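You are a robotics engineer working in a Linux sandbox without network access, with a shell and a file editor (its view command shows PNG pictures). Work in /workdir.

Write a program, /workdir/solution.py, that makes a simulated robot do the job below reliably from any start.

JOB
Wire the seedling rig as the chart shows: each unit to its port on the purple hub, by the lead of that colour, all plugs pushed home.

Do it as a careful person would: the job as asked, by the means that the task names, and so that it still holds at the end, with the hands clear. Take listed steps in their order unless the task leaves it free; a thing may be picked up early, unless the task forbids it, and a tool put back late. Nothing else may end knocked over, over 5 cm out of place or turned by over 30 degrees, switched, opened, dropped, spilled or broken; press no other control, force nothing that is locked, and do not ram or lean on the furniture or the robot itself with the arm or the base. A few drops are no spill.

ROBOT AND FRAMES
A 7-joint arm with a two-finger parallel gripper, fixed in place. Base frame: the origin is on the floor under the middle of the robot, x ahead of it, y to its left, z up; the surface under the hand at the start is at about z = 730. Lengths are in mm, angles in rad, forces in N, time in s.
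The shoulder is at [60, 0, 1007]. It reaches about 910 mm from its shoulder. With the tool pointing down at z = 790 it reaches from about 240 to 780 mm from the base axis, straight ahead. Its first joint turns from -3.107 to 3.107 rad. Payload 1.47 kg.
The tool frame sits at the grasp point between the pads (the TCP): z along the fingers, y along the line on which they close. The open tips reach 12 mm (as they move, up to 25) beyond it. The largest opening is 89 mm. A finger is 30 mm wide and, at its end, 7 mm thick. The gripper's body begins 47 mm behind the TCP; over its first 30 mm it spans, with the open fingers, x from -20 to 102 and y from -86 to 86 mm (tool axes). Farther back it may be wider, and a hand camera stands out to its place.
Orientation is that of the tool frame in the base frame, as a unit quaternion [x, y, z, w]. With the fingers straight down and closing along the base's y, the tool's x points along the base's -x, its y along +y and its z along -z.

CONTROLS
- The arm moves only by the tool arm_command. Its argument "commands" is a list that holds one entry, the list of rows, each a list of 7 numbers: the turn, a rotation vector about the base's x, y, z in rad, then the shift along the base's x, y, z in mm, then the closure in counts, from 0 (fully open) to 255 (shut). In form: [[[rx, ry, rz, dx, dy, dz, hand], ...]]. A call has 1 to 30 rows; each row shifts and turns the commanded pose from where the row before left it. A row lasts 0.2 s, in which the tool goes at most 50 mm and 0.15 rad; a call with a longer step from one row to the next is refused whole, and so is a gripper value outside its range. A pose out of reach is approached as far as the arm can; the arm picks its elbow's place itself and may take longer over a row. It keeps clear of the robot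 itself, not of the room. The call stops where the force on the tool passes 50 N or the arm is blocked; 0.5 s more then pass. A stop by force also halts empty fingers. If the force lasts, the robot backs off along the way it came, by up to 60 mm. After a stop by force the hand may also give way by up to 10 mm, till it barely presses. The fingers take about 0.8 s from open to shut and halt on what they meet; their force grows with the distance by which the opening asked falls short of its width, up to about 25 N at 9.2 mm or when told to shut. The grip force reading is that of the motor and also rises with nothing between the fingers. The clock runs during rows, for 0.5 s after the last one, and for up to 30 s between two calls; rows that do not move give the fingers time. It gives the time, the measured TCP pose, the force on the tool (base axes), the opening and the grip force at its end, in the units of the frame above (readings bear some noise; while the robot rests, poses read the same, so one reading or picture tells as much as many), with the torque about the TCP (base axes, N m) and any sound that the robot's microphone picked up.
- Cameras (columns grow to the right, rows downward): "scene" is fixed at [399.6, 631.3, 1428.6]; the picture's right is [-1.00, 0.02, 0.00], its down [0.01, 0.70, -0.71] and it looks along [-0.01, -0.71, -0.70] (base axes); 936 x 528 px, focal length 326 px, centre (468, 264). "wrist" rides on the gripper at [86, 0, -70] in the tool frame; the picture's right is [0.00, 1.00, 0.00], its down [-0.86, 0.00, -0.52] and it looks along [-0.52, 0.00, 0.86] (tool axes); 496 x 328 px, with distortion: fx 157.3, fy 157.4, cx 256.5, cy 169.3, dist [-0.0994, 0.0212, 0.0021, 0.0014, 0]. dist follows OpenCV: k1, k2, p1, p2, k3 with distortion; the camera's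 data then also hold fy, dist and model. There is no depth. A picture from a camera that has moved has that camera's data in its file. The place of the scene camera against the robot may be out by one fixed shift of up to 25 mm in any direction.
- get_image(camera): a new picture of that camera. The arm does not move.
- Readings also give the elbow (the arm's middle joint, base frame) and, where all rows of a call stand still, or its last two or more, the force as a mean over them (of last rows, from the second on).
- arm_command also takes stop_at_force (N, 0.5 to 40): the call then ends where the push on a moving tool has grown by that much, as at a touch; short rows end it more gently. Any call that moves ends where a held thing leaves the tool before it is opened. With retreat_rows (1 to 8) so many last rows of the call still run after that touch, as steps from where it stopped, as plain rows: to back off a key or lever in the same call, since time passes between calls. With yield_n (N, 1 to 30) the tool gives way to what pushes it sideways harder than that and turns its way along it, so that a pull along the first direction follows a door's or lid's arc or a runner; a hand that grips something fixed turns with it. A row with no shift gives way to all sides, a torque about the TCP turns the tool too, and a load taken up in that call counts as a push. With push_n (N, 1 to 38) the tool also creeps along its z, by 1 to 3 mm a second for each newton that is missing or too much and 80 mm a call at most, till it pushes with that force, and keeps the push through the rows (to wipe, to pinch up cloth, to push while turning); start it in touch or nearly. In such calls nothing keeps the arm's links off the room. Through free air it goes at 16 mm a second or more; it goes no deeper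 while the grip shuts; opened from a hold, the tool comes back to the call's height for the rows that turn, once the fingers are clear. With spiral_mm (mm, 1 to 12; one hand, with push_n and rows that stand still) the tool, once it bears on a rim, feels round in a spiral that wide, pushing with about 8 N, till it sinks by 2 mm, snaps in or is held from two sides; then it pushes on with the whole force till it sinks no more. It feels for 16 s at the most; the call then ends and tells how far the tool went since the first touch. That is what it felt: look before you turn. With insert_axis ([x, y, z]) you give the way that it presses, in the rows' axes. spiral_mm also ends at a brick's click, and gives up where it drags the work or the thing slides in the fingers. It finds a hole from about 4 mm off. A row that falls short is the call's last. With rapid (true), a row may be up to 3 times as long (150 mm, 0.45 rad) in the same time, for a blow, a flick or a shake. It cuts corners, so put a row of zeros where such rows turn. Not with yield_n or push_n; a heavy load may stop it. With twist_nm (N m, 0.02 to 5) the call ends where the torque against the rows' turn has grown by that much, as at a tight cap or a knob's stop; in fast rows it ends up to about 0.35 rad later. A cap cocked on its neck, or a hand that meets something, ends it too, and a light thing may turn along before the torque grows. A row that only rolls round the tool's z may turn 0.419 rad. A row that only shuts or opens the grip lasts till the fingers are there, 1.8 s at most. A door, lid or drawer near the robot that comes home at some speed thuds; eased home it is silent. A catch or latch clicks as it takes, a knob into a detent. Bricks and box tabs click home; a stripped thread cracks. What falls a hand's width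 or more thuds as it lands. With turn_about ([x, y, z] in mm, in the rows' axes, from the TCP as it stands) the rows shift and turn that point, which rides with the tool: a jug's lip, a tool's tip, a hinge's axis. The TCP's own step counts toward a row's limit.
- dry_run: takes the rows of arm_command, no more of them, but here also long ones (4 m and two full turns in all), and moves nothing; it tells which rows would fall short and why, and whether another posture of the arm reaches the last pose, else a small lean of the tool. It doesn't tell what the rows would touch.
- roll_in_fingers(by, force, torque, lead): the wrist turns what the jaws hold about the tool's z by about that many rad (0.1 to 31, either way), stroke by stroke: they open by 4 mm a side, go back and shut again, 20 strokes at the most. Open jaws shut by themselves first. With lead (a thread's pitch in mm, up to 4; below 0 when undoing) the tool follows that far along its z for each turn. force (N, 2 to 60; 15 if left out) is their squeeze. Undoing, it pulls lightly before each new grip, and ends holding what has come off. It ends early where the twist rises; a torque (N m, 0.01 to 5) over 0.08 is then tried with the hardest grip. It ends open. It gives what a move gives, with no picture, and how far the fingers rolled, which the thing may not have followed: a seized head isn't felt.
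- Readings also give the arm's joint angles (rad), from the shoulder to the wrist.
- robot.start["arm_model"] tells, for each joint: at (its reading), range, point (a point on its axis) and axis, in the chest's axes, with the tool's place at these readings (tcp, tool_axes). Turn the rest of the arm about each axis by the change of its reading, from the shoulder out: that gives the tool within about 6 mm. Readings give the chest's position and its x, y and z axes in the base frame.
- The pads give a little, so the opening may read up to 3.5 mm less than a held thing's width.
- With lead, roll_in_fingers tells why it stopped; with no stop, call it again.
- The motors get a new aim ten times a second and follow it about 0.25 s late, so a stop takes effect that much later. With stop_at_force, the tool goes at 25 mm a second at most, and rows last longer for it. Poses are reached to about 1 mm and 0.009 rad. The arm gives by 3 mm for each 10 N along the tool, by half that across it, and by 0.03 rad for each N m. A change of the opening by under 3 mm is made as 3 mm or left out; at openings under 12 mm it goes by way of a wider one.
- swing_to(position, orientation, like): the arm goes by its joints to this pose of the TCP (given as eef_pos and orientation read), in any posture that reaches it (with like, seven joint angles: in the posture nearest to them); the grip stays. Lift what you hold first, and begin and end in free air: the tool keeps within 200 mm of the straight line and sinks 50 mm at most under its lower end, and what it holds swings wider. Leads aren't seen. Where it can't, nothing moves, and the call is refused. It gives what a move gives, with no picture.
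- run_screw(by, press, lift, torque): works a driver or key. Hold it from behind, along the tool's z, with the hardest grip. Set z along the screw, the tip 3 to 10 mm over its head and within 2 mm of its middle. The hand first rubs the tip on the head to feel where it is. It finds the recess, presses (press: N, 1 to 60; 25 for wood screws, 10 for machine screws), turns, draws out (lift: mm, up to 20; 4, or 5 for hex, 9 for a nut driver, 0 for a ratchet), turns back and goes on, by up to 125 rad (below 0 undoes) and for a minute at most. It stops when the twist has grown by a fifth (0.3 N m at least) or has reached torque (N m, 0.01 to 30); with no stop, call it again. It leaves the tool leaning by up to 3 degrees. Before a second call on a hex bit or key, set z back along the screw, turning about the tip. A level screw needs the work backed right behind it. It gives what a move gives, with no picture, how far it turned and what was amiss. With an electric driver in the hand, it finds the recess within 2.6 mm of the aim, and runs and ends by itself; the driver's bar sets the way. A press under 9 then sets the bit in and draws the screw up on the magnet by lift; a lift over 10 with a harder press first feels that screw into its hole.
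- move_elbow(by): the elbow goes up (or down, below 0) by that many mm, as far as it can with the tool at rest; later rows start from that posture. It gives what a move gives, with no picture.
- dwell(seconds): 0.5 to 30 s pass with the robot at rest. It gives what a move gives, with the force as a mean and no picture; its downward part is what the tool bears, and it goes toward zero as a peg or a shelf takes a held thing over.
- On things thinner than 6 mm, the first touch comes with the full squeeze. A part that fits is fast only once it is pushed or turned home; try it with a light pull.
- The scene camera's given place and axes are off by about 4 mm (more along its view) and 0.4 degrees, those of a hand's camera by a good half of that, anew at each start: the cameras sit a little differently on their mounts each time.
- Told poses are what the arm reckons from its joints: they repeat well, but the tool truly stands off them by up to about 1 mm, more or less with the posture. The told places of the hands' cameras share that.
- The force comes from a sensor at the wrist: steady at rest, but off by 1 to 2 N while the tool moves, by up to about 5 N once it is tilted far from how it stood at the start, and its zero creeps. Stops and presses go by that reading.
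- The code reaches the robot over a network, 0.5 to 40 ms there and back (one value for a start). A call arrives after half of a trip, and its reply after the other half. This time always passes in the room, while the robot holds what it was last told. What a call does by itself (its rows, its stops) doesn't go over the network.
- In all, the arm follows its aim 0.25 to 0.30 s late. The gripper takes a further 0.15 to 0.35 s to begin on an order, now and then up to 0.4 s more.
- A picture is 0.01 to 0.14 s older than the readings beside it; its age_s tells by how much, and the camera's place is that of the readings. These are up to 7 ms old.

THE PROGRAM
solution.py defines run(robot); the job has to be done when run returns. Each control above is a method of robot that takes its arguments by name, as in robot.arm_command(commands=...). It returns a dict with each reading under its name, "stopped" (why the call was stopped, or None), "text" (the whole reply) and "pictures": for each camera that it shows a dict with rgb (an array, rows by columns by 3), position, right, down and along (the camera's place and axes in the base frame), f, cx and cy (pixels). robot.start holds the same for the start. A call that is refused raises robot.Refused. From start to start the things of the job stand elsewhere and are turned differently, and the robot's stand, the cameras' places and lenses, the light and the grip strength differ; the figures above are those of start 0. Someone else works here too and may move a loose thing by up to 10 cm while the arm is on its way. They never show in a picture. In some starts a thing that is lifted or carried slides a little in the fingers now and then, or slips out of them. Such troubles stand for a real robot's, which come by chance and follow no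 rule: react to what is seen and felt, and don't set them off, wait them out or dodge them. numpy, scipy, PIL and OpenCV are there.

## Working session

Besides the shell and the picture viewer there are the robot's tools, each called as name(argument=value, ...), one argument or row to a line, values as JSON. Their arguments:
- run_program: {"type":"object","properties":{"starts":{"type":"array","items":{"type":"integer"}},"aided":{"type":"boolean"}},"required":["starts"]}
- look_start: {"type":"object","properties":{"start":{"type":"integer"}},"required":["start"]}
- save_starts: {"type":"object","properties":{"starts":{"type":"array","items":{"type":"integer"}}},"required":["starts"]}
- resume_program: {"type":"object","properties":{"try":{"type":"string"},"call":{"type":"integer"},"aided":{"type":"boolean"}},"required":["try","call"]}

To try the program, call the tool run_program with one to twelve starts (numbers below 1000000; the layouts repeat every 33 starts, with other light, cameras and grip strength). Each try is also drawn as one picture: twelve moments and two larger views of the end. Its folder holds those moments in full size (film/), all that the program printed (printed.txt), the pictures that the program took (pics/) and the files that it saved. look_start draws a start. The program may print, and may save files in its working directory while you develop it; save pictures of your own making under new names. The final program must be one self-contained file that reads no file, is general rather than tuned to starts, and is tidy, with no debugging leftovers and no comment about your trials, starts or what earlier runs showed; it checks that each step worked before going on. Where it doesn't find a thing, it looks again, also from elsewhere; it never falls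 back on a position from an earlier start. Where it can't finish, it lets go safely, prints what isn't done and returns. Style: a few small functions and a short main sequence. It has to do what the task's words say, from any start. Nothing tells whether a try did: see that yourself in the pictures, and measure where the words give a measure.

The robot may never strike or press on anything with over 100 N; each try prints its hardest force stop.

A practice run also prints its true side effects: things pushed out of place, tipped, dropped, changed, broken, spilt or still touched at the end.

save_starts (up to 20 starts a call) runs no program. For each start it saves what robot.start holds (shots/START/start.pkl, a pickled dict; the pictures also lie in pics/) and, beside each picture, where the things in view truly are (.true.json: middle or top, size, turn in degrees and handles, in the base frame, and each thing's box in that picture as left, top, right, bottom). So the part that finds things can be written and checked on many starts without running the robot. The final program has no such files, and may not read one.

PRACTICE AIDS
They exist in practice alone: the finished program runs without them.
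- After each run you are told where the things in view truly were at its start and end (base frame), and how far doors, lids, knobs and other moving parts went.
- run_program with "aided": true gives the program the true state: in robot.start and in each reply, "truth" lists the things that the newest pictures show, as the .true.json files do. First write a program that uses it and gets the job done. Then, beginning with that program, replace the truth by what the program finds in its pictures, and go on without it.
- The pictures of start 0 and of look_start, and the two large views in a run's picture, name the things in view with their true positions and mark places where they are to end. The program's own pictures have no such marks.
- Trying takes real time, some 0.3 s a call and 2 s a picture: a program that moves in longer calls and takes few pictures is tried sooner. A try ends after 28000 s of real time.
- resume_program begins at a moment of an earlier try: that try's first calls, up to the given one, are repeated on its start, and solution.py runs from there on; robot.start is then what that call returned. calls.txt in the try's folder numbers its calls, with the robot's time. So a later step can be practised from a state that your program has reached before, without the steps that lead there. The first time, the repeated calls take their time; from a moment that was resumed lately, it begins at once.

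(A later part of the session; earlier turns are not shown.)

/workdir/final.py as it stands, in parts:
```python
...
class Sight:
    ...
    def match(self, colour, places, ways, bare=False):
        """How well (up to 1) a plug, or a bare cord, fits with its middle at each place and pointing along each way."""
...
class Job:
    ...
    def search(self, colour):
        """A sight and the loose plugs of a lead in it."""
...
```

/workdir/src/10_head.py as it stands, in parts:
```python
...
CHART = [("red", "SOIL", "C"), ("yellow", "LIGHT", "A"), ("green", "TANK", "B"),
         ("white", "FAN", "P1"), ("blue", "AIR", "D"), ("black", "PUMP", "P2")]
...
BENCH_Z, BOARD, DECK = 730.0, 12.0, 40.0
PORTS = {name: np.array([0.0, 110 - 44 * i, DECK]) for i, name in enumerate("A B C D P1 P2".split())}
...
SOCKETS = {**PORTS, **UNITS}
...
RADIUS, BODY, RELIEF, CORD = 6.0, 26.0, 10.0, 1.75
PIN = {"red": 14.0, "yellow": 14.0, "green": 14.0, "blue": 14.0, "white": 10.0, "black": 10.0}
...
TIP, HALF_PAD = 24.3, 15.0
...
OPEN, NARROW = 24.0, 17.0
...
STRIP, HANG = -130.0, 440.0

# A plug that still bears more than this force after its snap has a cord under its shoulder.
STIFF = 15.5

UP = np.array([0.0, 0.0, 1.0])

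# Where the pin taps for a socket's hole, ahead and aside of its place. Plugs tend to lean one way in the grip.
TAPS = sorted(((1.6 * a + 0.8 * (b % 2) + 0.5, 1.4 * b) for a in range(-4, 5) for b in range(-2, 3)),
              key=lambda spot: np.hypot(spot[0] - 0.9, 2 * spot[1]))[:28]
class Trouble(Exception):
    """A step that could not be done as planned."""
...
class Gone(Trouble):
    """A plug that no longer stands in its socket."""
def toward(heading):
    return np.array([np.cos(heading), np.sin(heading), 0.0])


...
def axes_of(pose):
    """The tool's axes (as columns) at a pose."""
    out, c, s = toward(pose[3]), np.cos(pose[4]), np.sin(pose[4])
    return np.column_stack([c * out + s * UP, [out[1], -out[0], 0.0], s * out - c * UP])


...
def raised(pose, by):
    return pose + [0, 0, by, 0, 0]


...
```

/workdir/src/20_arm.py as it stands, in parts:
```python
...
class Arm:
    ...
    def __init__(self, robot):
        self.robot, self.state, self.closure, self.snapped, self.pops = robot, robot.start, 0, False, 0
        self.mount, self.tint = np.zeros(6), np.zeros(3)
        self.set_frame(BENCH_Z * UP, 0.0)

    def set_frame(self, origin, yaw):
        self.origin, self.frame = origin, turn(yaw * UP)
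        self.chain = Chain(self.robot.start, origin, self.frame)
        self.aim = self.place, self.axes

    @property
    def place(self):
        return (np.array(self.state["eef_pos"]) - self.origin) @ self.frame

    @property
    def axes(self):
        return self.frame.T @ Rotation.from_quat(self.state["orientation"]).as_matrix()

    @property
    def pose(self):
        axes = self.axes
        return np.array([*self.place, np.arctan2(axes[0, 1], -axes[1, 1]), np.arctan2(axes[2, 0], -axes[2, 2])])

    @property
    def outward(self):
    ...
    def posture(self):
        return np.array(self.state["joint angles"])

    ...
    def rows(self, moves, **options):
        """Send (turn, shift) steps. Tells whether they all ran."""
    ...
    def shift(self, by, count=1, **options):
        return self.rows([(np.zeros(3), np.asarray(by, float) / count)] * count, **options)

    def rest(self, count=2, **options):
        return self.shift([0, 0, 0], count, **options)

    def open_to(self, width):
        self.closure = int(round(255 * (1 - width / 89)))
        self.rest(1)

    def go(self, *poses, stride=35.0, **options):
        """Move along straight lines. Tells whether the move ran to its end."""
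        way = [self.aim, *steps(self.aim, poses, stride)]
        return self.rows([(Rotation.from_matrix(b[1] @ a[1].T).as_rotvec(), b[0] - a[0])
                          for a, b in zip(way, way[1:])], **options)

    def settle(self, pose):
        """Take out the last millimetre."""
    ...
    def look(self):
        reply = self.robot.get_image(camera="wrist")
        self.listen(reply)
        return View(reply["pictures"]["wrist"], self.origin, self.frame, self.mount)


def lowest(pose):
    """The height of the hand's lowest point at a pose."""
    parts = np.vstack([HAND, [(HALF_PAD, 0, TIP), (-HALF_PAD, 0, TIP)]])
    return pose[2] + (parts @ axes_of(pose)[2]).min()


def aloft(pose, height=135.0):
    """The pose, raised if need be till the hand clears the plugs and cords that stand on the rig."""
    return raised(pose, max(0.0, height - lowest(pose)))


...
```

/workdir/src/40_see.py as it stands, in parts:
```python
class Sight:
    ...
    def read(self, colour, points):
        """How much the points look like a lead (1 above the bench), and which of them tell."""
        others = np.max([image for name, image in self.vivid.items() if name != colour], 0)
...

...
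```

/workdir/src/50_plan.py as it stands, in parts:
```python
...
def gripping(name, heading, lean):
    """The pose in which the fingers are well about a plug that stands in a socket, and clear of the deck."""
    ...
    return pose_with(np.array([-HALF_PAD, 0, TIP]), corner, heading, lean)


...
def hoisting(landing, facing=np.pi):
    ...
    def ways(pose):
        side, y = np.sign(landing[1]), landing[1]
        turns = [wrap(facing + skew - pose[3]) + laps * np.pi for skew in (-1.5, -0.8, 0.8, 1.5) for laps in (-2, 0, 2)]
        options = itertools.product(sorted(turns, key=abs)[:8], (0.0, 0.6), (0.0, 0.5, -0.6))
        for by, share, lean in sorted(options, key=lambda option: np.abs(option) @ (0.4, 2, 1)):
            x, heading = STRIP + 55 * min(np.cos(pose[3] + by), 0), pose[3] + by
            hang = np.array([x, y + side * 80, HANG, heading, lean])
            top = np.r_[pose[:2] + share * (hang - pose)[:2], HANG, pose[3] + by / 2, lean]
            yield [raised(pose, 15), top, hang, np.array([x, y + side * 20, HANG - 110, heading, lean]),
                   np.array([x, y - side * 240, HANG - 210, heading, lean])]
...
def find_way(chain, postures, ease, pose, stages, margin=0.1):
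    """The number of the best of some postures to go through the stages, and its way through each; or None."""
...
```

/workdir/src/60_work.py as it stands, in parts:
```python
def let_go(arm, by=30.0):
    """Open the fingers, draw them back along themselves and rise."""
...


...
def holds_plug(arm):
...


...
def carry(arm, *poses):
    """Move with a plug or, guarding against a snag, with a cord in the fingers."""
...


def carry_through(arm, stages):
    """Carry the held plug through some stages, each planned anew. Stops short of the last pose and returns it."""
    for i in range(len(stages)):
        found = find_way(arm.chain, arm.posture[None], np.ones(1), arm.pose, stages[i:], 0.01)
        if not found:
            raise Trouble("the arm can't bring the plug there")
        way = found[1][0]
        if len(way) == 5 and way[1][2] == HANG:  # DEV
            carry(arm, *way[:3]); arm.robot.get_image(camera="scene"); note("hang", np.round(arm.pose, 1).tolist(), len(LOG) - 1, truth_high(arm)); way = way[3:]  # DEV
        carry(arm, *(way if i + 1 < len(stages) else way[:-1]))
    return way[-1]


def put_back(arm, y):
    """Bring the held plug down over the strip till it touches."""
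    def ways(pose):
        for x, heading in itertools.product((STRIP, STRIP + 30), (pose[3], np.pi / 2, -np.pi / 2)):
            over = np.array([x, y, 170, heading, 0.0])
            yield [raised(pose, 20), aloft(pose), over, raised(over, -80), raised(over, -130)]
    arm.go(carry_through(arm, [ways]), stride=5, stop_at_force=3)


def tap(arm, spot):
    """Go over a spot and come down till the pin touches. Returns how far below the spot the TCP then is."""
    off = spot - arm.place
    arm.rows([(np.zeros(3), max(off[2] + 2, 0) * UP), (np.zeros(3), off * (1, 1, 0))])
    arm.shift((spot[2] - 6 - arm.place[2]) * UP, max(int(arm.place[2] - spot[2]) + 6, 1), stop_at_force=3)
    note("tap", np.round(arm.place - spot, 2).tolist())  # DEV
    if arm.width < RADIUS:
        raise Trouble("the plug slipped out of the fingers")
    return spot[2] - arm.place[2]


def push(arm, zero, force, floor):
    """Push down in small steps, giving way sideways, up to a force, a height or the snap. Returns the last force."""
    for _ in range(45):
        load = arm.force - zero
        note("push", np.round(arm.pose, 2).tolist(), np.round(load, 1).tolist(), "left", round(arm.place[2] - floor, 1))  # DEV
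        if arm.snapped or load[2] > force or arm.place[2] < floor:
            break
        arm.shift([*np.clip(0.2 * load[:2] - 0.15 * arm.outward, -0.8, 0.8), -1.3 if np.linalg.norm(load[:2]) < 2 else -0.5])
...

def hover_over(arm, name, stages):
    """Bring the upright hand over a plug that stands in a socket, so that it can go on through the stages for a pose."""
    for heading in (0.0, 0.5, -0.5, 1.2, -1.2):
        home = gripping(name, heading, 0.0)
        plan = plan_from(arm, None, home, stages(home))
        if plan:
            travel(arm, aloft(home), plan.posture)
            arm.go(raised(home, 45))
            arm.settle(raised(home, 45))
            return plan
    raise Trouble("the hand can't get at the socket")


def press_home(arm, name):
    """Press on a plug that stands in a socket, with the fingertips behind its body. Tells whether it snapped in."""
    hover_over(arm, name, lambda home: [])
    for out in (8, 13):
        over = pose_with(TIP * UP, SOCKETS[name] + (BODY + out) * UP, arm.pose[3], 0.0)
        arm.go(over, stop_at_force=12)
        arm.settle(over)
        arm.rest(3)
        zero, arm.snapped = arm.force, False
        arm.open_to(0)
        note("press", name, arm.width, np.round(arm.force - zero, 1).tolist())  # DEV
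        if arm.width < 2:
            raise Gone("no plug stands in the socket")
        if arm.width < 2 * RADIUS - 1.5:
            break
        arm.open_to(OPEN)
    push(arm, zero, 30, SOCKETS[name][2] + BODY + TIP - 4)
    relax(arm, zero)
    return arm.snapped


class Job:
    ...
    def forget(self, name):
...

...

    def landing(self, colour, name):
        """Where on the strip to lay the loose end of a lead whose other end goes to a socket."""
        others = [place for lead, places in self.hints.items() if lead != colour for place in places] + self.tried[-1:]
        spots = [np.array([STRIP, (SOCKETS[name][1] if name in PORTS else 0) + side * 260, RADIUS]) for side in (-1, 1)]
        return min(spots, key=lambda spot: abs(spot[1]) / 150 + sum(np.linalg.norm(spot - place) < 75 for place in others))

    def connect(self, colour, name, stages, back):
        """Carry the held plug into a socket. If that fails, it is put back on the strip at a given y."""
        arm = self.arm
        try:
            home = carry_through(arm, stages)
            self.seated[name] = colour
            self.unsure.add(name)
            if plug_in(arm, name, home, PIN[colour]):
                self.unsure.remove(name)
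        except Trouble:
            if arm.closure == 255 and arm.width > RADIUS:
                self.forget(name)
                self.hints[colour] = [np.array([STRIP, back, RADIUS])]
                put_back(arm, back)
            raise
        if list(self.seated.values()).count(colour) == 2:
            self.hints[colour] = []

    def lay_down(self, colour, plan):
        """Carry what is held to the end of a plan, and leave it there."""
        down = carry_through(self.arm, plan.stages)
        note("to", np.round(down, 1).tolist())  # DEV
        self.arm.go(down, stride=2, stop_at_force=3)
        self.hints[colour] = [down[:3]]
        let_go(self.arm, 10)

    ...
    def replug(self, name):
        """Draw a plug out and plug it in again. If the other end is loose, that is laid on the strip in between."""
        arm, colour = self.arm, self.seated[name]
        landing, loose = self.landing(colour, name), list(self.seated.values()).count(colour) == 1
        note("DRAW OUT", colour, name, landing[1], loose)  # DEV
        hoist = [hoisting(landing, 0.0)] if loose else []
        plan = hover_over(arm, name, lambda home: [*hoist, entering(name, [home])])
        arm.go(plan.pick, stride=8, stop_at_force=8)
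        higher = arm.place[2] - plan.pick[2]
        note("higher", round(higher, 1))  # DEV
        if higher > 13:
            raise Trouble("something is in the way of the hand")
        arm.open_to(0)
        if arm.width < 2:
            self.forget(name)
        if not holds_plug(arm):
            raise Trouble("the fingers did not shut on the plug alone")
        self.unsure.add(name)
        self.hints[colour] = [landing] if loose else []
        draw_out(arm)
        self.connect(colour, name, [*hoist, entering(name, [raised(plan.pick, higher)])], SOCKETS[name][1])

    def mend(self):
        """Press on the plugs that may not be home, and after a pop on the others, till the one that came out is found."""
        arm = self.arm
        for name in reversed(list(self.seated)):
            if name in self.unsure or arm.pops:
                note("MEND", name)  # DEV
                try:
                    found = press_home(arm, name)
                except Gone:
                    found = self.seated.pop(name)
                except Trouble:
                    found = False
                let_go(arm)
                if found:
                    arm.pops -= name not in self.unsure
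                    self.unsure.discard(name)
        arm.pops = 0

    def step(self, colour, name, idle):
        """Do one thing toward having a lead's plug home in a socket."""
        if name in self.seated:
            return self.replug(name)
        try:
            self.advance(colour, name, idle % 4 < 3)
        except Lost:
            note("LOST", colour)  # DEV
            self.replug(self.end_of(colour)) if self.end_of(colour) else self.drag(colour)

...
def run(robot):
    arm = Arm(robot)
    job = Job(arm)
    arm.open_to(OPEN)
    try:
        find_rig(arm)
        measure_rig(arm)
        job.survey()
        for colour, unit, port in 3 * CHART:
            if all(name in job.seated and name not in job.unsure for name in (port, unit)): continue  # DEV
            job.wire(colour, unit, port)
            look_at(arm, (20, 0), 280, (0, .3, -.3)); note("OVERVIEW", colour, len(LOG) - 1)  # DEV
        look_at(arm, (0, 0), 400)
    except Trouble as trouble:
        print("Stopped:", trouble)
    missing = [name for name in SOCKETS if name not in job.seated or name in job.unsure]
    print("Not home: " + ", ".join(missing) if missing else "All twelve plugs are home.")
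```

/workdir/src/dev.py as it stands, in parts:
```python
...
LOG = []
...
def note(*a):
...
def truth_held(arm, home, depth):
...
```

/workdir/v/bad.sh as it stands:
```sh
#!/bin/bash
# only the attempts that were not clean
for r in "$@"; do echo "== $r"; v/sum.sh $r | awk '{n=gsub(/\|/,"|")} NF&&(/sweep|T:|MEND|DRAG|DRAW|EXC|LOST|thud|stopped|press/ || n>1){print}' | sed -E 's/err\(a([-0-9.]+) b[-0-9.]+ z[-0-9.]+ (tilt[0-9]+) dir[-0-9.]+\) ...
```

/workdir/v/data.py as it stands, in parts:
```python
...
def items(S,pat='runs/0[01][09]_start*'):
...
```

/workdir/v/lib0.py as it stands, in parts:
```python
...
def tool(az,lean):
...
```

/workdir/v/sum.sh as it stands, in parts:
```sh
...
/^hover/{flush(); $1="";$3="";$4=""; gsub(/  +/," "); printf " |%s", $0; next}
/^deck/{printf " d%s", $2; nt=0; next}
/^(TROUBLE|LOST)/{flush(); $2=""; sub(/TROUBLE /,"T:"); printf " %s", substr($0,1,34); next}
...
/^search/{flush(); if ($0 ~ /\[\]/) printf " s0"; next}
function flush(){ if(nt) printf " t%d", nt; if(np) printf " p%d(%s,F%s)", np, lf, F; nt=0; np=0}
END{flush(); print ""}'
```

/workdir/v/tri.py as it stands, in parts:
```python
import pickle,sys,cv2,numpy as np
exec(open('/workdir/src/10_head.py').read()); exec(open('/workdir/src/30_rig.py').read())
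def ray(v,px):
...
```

```bash
cd /workdir; rm -rf src_v4; cp -r src src_v4; python - <<'E'
import re
def sub(path, old, new):
    s=open(path).read(); assert s.count(old)==1,(path,old,s.count(old)); open(path,'w').write(s.replace(old,new))
def between(path, a, b, new):
    s=open(path).read(); i=s.index(a); j=s.index(b,i); open(path,'w').write(s[:i]+new+s[j:])
A='src/20_arm.py'; W='src/60_work.py'; P='src/50_plan.py'; H='src/10_head.py'
sub(A,"self.mount, self.tint = np.zeros(6), np.zeros(3)","self.mount, self.tint, self.pin = np.zeros(6), np.zeros(3), np.zeros(3)")
sub(A,'''    @property
    def outward(self):''','''    @property
    def tip(self):
        """Where the pin is: a point that rides with the tool."""
        return self.place + self.axes @ self.pin

    @property
    def outward(self):''')
sub(H,'''# Where the pin taps''','''# How far above home a plug meets its catch, and the steps in which one that is askew is rocked to get there.
CATCH, ROCKS = 6.5, np.radians([-2.5] * 5 + [2.5] * 8 + [-2.5] * 3)

# Where the pin taps''')
between(W,"def carry_through(","def hover_over(",'''def carry_through(arm, stages):
    """Carry the held plug through some stages, each planned anew. Stops short of the last pose and returns it."""
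    for i in range(len(stages)):
        plans = (find_way(arm.chain, arm.posture[None], np.ones(1), arm.pose, stages[i:], margin) for margin in (0.1, 0.01))
        found = next(filter(None, plans), None)
        if not found:
            raise Trouble("the arm can't bring the plug there")
        way = found[1][0]
        if len(way) == 5 and way[1][2] == HANG:  # DEV
            carry(arm, *way[:3]); note("hang", np.round(arm.pose, 1).tolist()); way = way[3:]  # DEV
        carry(arm, *(way if i + 1 < len(stages) else way[:-1]))
    return way[-1]


def put_back(arm, y):
    """Bring the held plug down till it touches, over the strip if the arm can."""
    def ways(pose):
        for x, heading in itertools.product((STRIP, STRIP + 30), (pose[3], np.pi / 2, -np.pi / 2)):
            over = np.array([x, y, 170, heading, 0.0])
            yield [raised(pose, 20), aloft(pose), over, raised(over, -80), raised(over, -130)]
    try:
        down = carry_through(arm, [ways])
    except Trouble:
        down = raised(arm.pose, 20 - lowest(arm.pose))
    arm.go(down, stride=5, stop_at_force=3)


def tap(arm, spot):
    """Bring the pin over a spot and down till it touches. Returns how far below the spot it then is."""
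    off = spot - arm.tip
    arm.rows([(np.zeros(3), max(off[2] + 2, 0) * UP), (np.zeros(3), off * (1, 1, 0))])
    arm.shift((spot[2] - 6 - arm.tip[2]) * UP, max(int(arm.tip[2] - spot[2]) + 6, 1), stop_at_force=3)
    note("tap", np.round(arm.tip - spot, 2).tolist())  # DEV
    if arm.width < RADIUS:
        raise Trouble("the plug slipped out of the fingers")
    return spot[2] - arm.tip[2]


def giving(arm, load):
    """The level shift that gives way to a load, and makes up for the arm's sag under a push."""
    return np.append(np.clip(0.2 * load[:2] - 0.15 * arm.outward, -0.8, 0.8), 0)


def push(arm, zero, force, floor):
    """Push down in small steps, giving way sideways, up to a force, a height or the snap. Returns the last force."""
    for _ in range(45):
        load = arm.force - zero
        note("push", np.round(arm.pose, 2).tolist(), np.round(load, 1).tolist(), "left", round(arm.tip[2] - floor, 1))  # DEV
        if arm.snapped or load[2] > force or arm.tip[2] < floor:
            break
        arm.shift(giving(arm, load) - (1.3 if np.linalg.norm(load[:2]) < 2 else 0.5) * UP)
    return load[2]


def relax(arm, zero):
    """Give way to the load on the hand."""
    for _ in range(4):
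        load = arm.force - zero
        if np.linalg.norm(load) > 2:
            arm.shift(load * (0.2, 0.2, 0.35))


def sweep(arm, spot, reach):
    """Lift the pin out of a hole and push it outward to all sides, just above the deck, to clear cords away."""
    bounds = (-reach, -14, 0), (min(30, 103 - spot[0]), 14, 0)
    for quarter in range(4):
        petal = [np.clip(reach * toward((quarter + share) * np.pi / 2), *bounds) for share in (0, 0.5, 1)]
        way = spot + np.array([arm.tip - spot, arm.tip * (1, 1, 0) - spot * (1, 1, 0), (0, 0, 0), *petal, (0, 0, 0)])
        way[1:, 2] += 0.8
        done = arm.rows([(np.zeros(3), step) for step in np.diff(way, axis=0)], stop_at_force=3.5)
        note("sweep", reach, np.round(arm.tip - spot, 1).tolist(), not done)  # DEV


def sink(arm, zero, socket, depth):
    """Lean on the pin, rocking the plug if it sticks in the hole's mouth. Tells whether it sank to the catch."""
    push(arm, zero, 6, DECK - depth - 2)
    if arm.tip[2] > DECK - 1.8:
        return False
    arm.pin = (np.append(socket[:2], arm.tip[2]) - arm.place) @ arm.axes
    for angle in ROCKS:
        if arm.tip[2] < DECK - depth + CATCH:
            return True
        spin = angle * toward(arm.pose[3] + np.pi / 2)
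        arm.rows([(spin, np.cross(spin, arm.place - arm.tip) + giving(arm, arm.force - zero))])
        note("rock", round(np.degrees(angle), 1))  # DEV
        push(arm, zero, 5, DECK - depth - 2)
    raise Trouble("the pin sticks in the mouth of the hole")


def insert(arm, socket, home, depth, reach):
    """Feel for the deck and the hole, sweep round that if there is a reach, and push. Returns the last force."""
    ahead, aside = toward(home[3]), toward(home[3] + np.pi / 2)
    hover = raised(home, depth + 7) + [*6.5 * aside, 0, 0]
    carry(arm, hover)
    arm.settle(hover)
    arm.rest(3)
    arm.look(); note("hover", len(LOG) - 1, np.round(home[3:], 2).tolist(), truth_held(arm, home, depth))  # DEV
    arm.pin, arm.snapped = (socket - depth * UP - home[:3]) @ axes_of(home), False
    zero, deck = arm.force, max(tap(arm, socket + side * 6.5 * aside) for side in (1, -1))
    note("deck", round(deck, 1))  # DEV
    if abs(deck) > 5:
        raise Trouble("the plug sits wrong in the fingers, or something lies on the socket")
    arm.pin += deck * UP @ arm.axes
    for spot in (socket + a * ahead + b * aside for a, b in TAPS):
        if tap(arm, spot) > 0.7:
            if reach:
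                sweep(arm, spot, reach)
                reach = 0
                tap(arm, spot)
            if sink(arm, zero, socket, depth):
                force = push(arm, zero, 20, DECK - depth - 2)
                relax(arm, zero)
                return force
            relax(arm, zero)
    raise Trouble("the pin did not find the hole")


def regrip(arm, name):
    """Take a new hold of a plug whose pin is in a socket."""
    aside = toward(arm.pose[3] + np.pi / 2)
    arm.open_to(NARROW)
    off = gripping(name, *arm.pose[3:])[:3] - arm.place
    arm.shift(off - (off @ aside) * aside, 3)
    arm.open_to(0)
    note("regrip", arm.width)  # DEV
    if arm.width < RADIUS:
        raise Gone("the plug did not stay in the socket")


def draw_out(arm):
    """Pull the held plug out of its socket. Its pop is no mishap."""
    pops = arm.pops
    arm.shift(20 * UP, 5)
    arm.pops = pops


def plug_in(arm, name, home, depth):
    """Push the held plug home from above its socket, and let go. Tells whether it snapped in freely.
    One that goes in stiffly is drawn out again, and the cord that was under it is swept aside."""
    for reach in (0, 12, 25, 40):
        force = insert(arm, SOCKETS[name], home, depth, reach)
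        if arm.snapped and force < STIFF:
            break
        regrip(arm, name)
        if not arm.snapped:
            zero = arm.force
            force = push(arm, zero, 20, arm.tip[2] - CATCH)
            relax(arm, zero)
        if arm.snapped and force < STIFF or reach == 40:
            break
        home = raised(arm.pose, -3)
        draw_out(arm)
    let_go(arm)
    return arm.snapped and force < STIFF


''')
sub(W,"for heading in (0.0, 0.5, -0.5, 1.2, -1.2):","for heading in (0.0, 0.5, -0.5, 1.2, -1.2, 1.7, -1.7, 2.4, -2.4, np.pi):")
sub(W,'''Tells whether it snapped in."""
    hover_over''','''Tells whether it snapped in freely."""
    hover_over''')
sub(W,"zero, arm.snapped = arm.force, False\n        arm.open_to(0)","zero, arm.pin, arm.snapped = arm.force, TIP * UP, False\n        arm.open_to(0)")
sub(W,'''    push(arm, zero, 30, SOCKETS[name][2] + BODY + TIP - 4)
    relax(arm, zero)
    return arm.snapped
''','''    force = push(arm, zero, 30, DECK + BODY - 4)
    relax(arm, zero)
    let_go(arm)
    return arm.snapped and force < STIFF
''')
between(W,"    def landing(","    def lay_down(",'''    def landing(self, colour, name):
        """Where on the strip to lay the loose end of a lead whose other end goes to a socket."""
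        others = [place for lead, places in self.hints.items() if lead != colour for place in places] + self.tried
        spots = [np.array([STRIP, (SOCKETS[name][1] if name in PORTS else 0) + side * 260, RADIUS]) for side in (-1, 1)]
        return min(spots, key=lambda spot: abs(spot[1]) / 150 + sum(np.linalg.norm(spot - place) < 75 for place in others))

    def connect(self, colour, name, stages, back):
        """Carry the held plug into a socket. If that fails, it is put back on the strip at a given y."""
        arm = self.arm
        try:
            home = carry_through(arm, stages)
            self.seated[name] = colour
            self.unsure.add(name)
            if plug_in(arm, name, home, PIN[colour]) or not arm.snapped and press_home(arm, name):
                self.unsure.remove(name)
        except Gone:
            self.forget(name)
            raise
        except Trouble:
            if holds_plug(arm):
                self.forget(name)
                self.hints[colour] = [np.array([STRIP, back, RADIUS])]
                put_back(arm, back)
            raise
        if list(self.seated.values()).count(colour) == 2:
            self.hints[colour] = []

''')
sub(W,'''        note("DRAW OUT", colour''','''        self.tried.append(landing)
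        note("DRAW OUT", colour''')
between(W,"    def mend(","    def step(",'''    def mend(self):
        """After a pop, press on the plugs till the one that came out is found."""
        arm = self.arm
        for name in reversed(list(self.seated)):
            if arm.pops > 0:
                note("MEND", name)  # DEV
                try:
                    if not press_home(arm, name) and arm.snapped:
                        self.unsure.add(name)
                    arm.pops -= arm.snapped
                except Gone:
                    self.forget(name)
                    arm.pops -= 1
                except Trouble:
                    self.unsure.add(name)
                let_go(arm, 0)
        arm.pops = 0

''')
sub(W,"in 3 * CHART","in 4 * CHART")
sub(P,'''        options = itertools.product(sorted(turns, key=abs)[:8], (0.0, 0.6), (0.0, 0.5, -0.6))
        for by, share, lean in sorted(options, key=lambda option: np.abs(option) @ (0.4, 2, 1)):
            x, heading = STRIP + 55 * min(np.cos(pose[3] + by), 0), pose[3] + by
''','''        options = itertools.product(sorted(turns, key=abs)[:8], (0.0, 0.6), (0.0, 0.5, -0.6), (0, 25))
        for by, share, lean, near in sorted(options, key=lambda option: np.abs(option) @ (0.4, 2, 1, 0.03)):
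            x, heading = STRIP - 30 + near + 45 * min(np.cos(pose[3] + by), 0), pose[3] + by
''')
E
grep -n "def holds_plug" -A3 src/60_work.py; ./b.sh; v/pl.sh 016_start21 $(grep -A30 "^PLAN blue D" runs/016_start21/log.txt | grep -m1 ^hover | cut -d' ' -f2) | cut -c1-700
```

```text
18:def holds_plug(arm):
19-    return arm.closure == 255 and abs(arm.width - 2 * RADIUS) < 1.5
20-
21-
1243 final.py

hover 61 [3.69, -0.56] err(a-0.2 b0.0 z-0.0 tilt6 dir0.2) 
tap [0.12, -0.11, -0.49] 
deck 0.5 
tap [-0.07, 0.06, 0.1] 
tap [0.51, -0.16, 0.0] 
tap [0.41, 0.78, -1.1] 14.9:(0.7 0.1 0.4) 14.8:(2.1 0.5 2.0) 13.3:(1.7 0.5 2.5) 12.3:(0.5 0.3 4.2) 12.1:(1.8 0.5 4.1) 11.7:(-0.5 0.6 6.3) 10.9:(0.2 0.9 7.4) 8.8:(-1.7 -1.1 7.4) 8.8:(-1.0 -0.3 7.2) 8.7:(0.0 -0.1 8.2) 8.7:(0.0 -0.1 8.2) 8.7:(-0.7 0.2 10.3) 8.6:(-1.6 0.4 12.1) 8.0:(-0.3 0.5 12.9) 7.6:(-1.2 0.7 14.7) 7.0:(-1.9 1.0 16.8) 6.9:(-1.9 0.1 17.2) 6.6:(-0.7 0.2 18.1) 5.8:(-1.4 0.5 20.0) 3.2:(-0.1 0.1 16.3) 3.1:(-1.9 0.8 20.9) 
nudge 4.0 
regrip 11.9 6.5:(0.0 0.0 0.0) 6.6:(-0.6 -1.0 2.1) 6.5:(-0.3 -0.6 5.1) 6.5:(-1.2 -0.3 7.5) 6.5:(-2.0 0.1 9.4) 6.4:(-2.5 0.6 12.7) 6.4:(-2.0 0.5 12.8) 6.4:(-0.3 0.4 11.7) 5.4:(-0.9 0.6 13.8) 
EVENT #760 snap  4.9:(-0.8 -0.5 14.4) 
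```

```bash
cd /workdir; cat > v/t17.py <<'E'
# every snap: travel and forces, with the true seat height in the next picture that shows it
import sys,re,ast,glob,pickle,numpy as np
sys.path.insert(0,'/workdir')
import final as S
out=[]
for run in sorted(glob.glob(f'/workdir/runs/{sys.argv[1]}_start*')):
    D=pickle.load(open(run+'/data.pkl','rb')); L=open(run+'/log.txt').read().split('\n'); P=[]; how=''; n=0
    for i,l in enumerate(L):
        w=l.split()
        if l.startswith('  #'): n=int(w[0][1:])
        if l.startswith('PLAN'): colour,name,lean=w[1],w[2],w[w.index('lean')+1]
        if l.startswith('DRAW'): colour,name,lean=w[2],w[3],'re'
        if l.startswith('press'): name=w[1]
        if l.startswith(('tap','regrip','press')): P=[]; how=w[0]
        if l.startswith('push'):
            m=re.match(r'push (\[.*?\]) (\[.*?\]) left (\S+)',l); P.append((float(m[3]),ast.literal_eval(m[2])[2]))
        if l.startswith('EVENT') and 'snap' in l:
            nx=next((x for x in L[i+1:i+3] if x.startswith('push')),None)
            if nx:
                m=re.match(r'push (\[.*?\]) (\[.*?\]) left (\S+)',nx); Q=P+[(float(m[3]),ast.literal_eval(m[2])[2])]
            else: Q=P
            pop=next((int(re.search(r'#(\d+)',x)[1]) for x in L[i:] if x.startswith('EVENT') and 'pop' in x),1e9); z=None
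            for e in D['log']:
                if n<e['n']<pop or (n<e['n'] and pop-n>60 and z is None and e['n']<n+400 and 0):
                    for t in e['truth'] or []:
                        if t['name'].endswith('plug'):
                            c=(np.array(t['centre'])-D['origin'])@D['frame']-S.SOCKETS[name]
                            if np.linalg.norm(c[:2])<5 and z is None: z=round(c[2]-(11 if S.PIN[colour]==14 else 13))
            out.append((z,how,run.split('start')[1],name,colour,lean,[(round(a-Q[-1][0],1),f) for a,f in Q[-4:]],round(Q[0][0]-Q[-1][0],1) if Q else None))
import collections
plain=[o for o in out if o[1]=='tap' and o[0] is not None and o[0]<=1 and o[6][-2][0]>=2.5 and o[6][-1][1]<13]
print('plain',len(plain),collections.Counter(o[0] for o in plain))
for o in sorted((o for o in out if o not in plain and not (o[0] is None and o[1]=='tap' and o[6][-2][0]>=2.5 and o[6][-1][1]<13)),key=lambda o:(o[1],str(o[0]))): print(*o)
E
python v/t17.py 016 | tr -d '(),[]'
```

```text
plain 107 Counter{0: 87 1: 20}
0 press 31 B green 58 4.2 12.1 3.8 14.1 4.0 15.5 0.0 10.9 5.6
3 press 1 B green re 1.1 14.6 1.1 16.2 0.5 17.6 0.0 17.5 5.1
3 press 3 D blue 58 1.3 14.0 1.3 16.1 0.6 16.7 0.0 17.9 3.7
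0 regrip 1 D blue 45 4.4 12.1 4.3 11.9 4.0 13.0 0.0 10.1 5.3
0 regrip 21 B green 58 4.4 10.9 4.4 10.6 4.2 12.7 0.0 5.9 6.6
1 regrip 0 C red 30 3.6 11.7 3.1 14.1 3.1 14.5 0.0 11.0 4.5
1 regrip 0 D blue 58 4.0 10.9 3.3 13.4 3.3 12.7 0.0 8.6 5.6
1 regrip 0 P2 black 58 3.4 9.3 2.9 13.9 2.9 14.1 0.0 9.0 3.5
1 regrip 1 C red 38 1.0 2.0 1.0 4.6 1.0 5.8 0.0 7.9 1.1
1 regrip 21 A yellow 30 2.0 5.0 2.0 6.3 1.6 8.0 0.0 7.9 2.1
1 regrip 31 A yellow 38 1.9 4.9 1.9 7.0 0.8 7.7 0.0 7.9 2.0
1 regrip 5 P1 white 30 3.4 6.4 3.3 8.7 2.1 8.9 0.0 8.0 3.5
1 regrip 5 P2 black re 0.6 5.5 0.6 4.9 0.5 7.9 0.0 8.3 0.7
1 regrip 7 LIGHT yellow 45 0.4 1.6 0.4 3.6 0.4 7.0 0.0 7.9 0.4
1 regrip 7 B green 38 0.8 0.0 0.8 2.4 0.8 4.5 0.0 7.4 0.8
1 regrip 7 D blue 45 1.4 7.0 1.3 4.9 1.3 7.1 0.0 9.1 1.4
2 regrip 1 B green 38 2.9 13.0 2.5 14.5 0.2 12.5 0.0 14.3 3.5
2 regrip 5 P2 black re 0.8 5.5 0.3 7.9 0.3 6.2 0.0 9.8 0.8
3 regrip 21 D blue 58 1.5 12.8 1.5 11.7 0.5 13.8 0.0 14.4 1.6
None regrip 1 P1 white 45 4.1 15.0 4.0 14.8 3.9 16.4 0.0 11.4 5.4
None regrip 15 FAN white 58 1.6 5.4 1.5 7.0 1.5 8.8 0.0 9.1 1.6
None regrip 24 P1 white 30 1.4 5.9 1.3 4.8 1.3 6.6 0.0 7.7 1.4
0 tap 14 PUMP black 52 4.6 13.4 4.4 14.9 4.3 14.6 0.0 13.1 9.1
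0 tap 30 B green 38 4.1 15.6 3.6 17.4 3.1 18.2 0.0 14.8 13.3
0 tap 31 C red 58 4.5 12.2 4.0 13.0 3.9 15.3 0.0 13.6 11.3
0 tap 5 TANK green 52 4.7 16.6 4.5 18.1 4.3 19.7 0.0 14.0 11.4
1 tap 0 P1 white 52 4.1 12.2 3.7 14.4 1.2 8.4 0.0 8.0 8.6
1 tap 1 A yellow 38 3.5 12.9 3.1 13.9 2.6 15.4 0.0 13.4 12.1
1 tap 1 LIGHT yellow 52 3.7 12.4 3.3 13.8 2.9 15.2 0.0 13.6 12.1
1 tap 21 C red 38 3.3 13.1 3.2 13.0 2.8 14.8 0.0 13.4 10.1
1 tap 7 AIR blue 58 3.4 16.1 2.7 17.2 2.0 14.3 0.0 15.1 12.4
2 tap 0 AIR blue 52 2.6 15.0 2.8 14.3 0.1 13.1 0.0 14.9 9.8
2 tap 31 P2 black 30 3.1 12.1 2.9 13.6 2.7 14.1 0.0 12.1 7.3
None tap 0 FAN white 52 3.5 13.7 3.5 13.4 2.1 11.7 0.0 14.2 8.3
None tap 1 B green re 0.7 14.4 0.6 17.6 0.1 17.4 0.0 19.8 11.4
None tap 12 TANK green 52 1.3 13.9 1.2 16.8 1.0 17.5 0.0 17.5 12.8
None tap 12 AIR blue 52 2.9 14.4 2.8 14.0 0.2 13.8 0.0 16.0 9.9
None tap 3 A yellow 58 1.0 14.7 0.9 16.5 0.6 17.5 0.0 19.0 10.3
None tap 3 A yellow re 2.9 15.2 0.8 13.2 0.7 13.9 0.0 16.9 9.9
None tap 3 PUMP black 58 3.2 17.0 3.0 17.4 2.7 18.8 0.0 17.8 9.4
None tap 30 C red 38 4.4 12.2 3.8 13.7 3.3 15.2 0.0 15.6 11.0
None tap 5 TANK green 52 1.3 14.2 1.3 14.9 1.2 16.6 0.0 16.7 11.6
```

```bash
cd /workdir; python - <<'E'
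def sub(path, old, new):
    s=open(path).read(); assert s.count(old)==1,(path,old,s.count(old)); open(path,'w').write(s.replace(old,new))
W='src/60_work.py'; H='src/10_head.py'
sub(H,'''# A plug that still bears more than this force after its snap has a cord under its shoulder.
STIFF = 15.5
''','''# A plug has a cord under its shoulder if it snaps with neither this jump nor less than this force.
JUMP, EASY = 1.7, 10.5
''')
sub(W,'''    """Push down in small steps, giving way sideways, up to a force, a height or the snap. Returns the last force."""
    for _ in range(45):''','''    """Push down in small steps, giving way sideways, up to a force, a height or the snap.
    Tells whether the plug snapped in freely."""
    before = arm.tip[2]
    for _ in range(45):''')
sub(W,'''            break
        arm.shift(giving(arm, load) - (1.3 if np.linalg.norm(load[:2]) < 2 else 0.5) * UP)
    return load[2]
''','''            break
        before = arm.tip[2]
        arm.shift(giving(arm, load) - (1.3 if np.linalg.norm(load[:2]) < 2 else 0.5) * UP)
    if arm.snapped: note("snap", round(before - arm.tip[2], 1), round(load[2], 1))  # DEV
    return arm.snapped and (before - arm.tip[2] > JUMP or load[2] < EASY)
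''')
sub(W,"and push. Returns the last force.","and push.\n    Tells whether the plug snapped in freely.")
sub(W,'''                force = push(arm, zero, 20, DECK - depth - 2)
                relax(arm, zero)
                return force
''','''                free = push(arm, zero, 20, DECK - depth - 2)
                relax(arm, zero)
                return free
''')
sub(W,'''        force = insert(arm, SOCKETS[name], home, depth, reach)
        if arm.snapped and force < STIFF:
            break
        regrip(arm, name)
        if not arm.snapped:
            zero = arm.force
            force = push(arm, zero, 20, arm.tip[2] - CATCH)
            relax(arm, zero)
        if arm.snapped and force < STIFF or reach == 40:
            break
''','''        free = insert(arm, SOCKETS[name], home, depth, reach)
        if not free:
            regrip(arm, name)
        if not arm.snapped:
            zero = arm.force
            free = push(arm, zero, 20, arm.tip[2] - CATCH)
            relax(arm, zero)
        if free or reach == 40:
            break
''')
sub(W,'''    let_go(arm)
    return arm.snapped and force < STIFF


def hover_over''','''    let_go(arm)
    return free


def hover_over''')
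sub(W,'''    force = push(arm, zero, 30, DECK + BODY - 4)
    relax(arm, zero)
    let_go(arm)
    return arm.snapped and force < STIFF
''','''    free = push(arm, zero, 30, DECK + BODY - 4)
    relax(arm, zero)
    let_go(arm)
    return free
''')
E
./b.sh; sed -i 's|^/^(sweep.nudge.regrip.cord.higher)/.*|/^rock/{nr++; next}\n/^snap/{flush(); printf " j%s", $2; next}\n/^sweep/{flush(); if(!sw) printf " sweep%s", $2; sw=1; if($NF=="True") printf "!"; next}\n/^(regrip\|cord\|higher)/{flush(); printf " %s %s", $1, $2; next}|; s|function flush(){ if(nt)|function flush(){ if(nr) printf " rock%d", nr; nr=0; if(nt)|; s|^/^deck/{printf " d%s", $2; nt=0; next}|/^deck/{printf " d%s", $2; nt=0; sw=0; next}|' v/sum.sh; sed -i 's/sweep|T:/sweep|rock|T:/' v/bad.sh; grep -n "rock\|sweep" v/sum.sh | cut -c1-100
```

```text
1246 final.py
10:/^rock/{nr++; next}
12:/^sweep/{flush(); if(!sw) printf " sweep%s", $2; sw=1; if($NF=="True") printf "!"; next}
18:function flush(){ if(nr) printf " rock%d", nr; nr=0; if(nt) printf " t%d", nt; if(np) printf " p%
```

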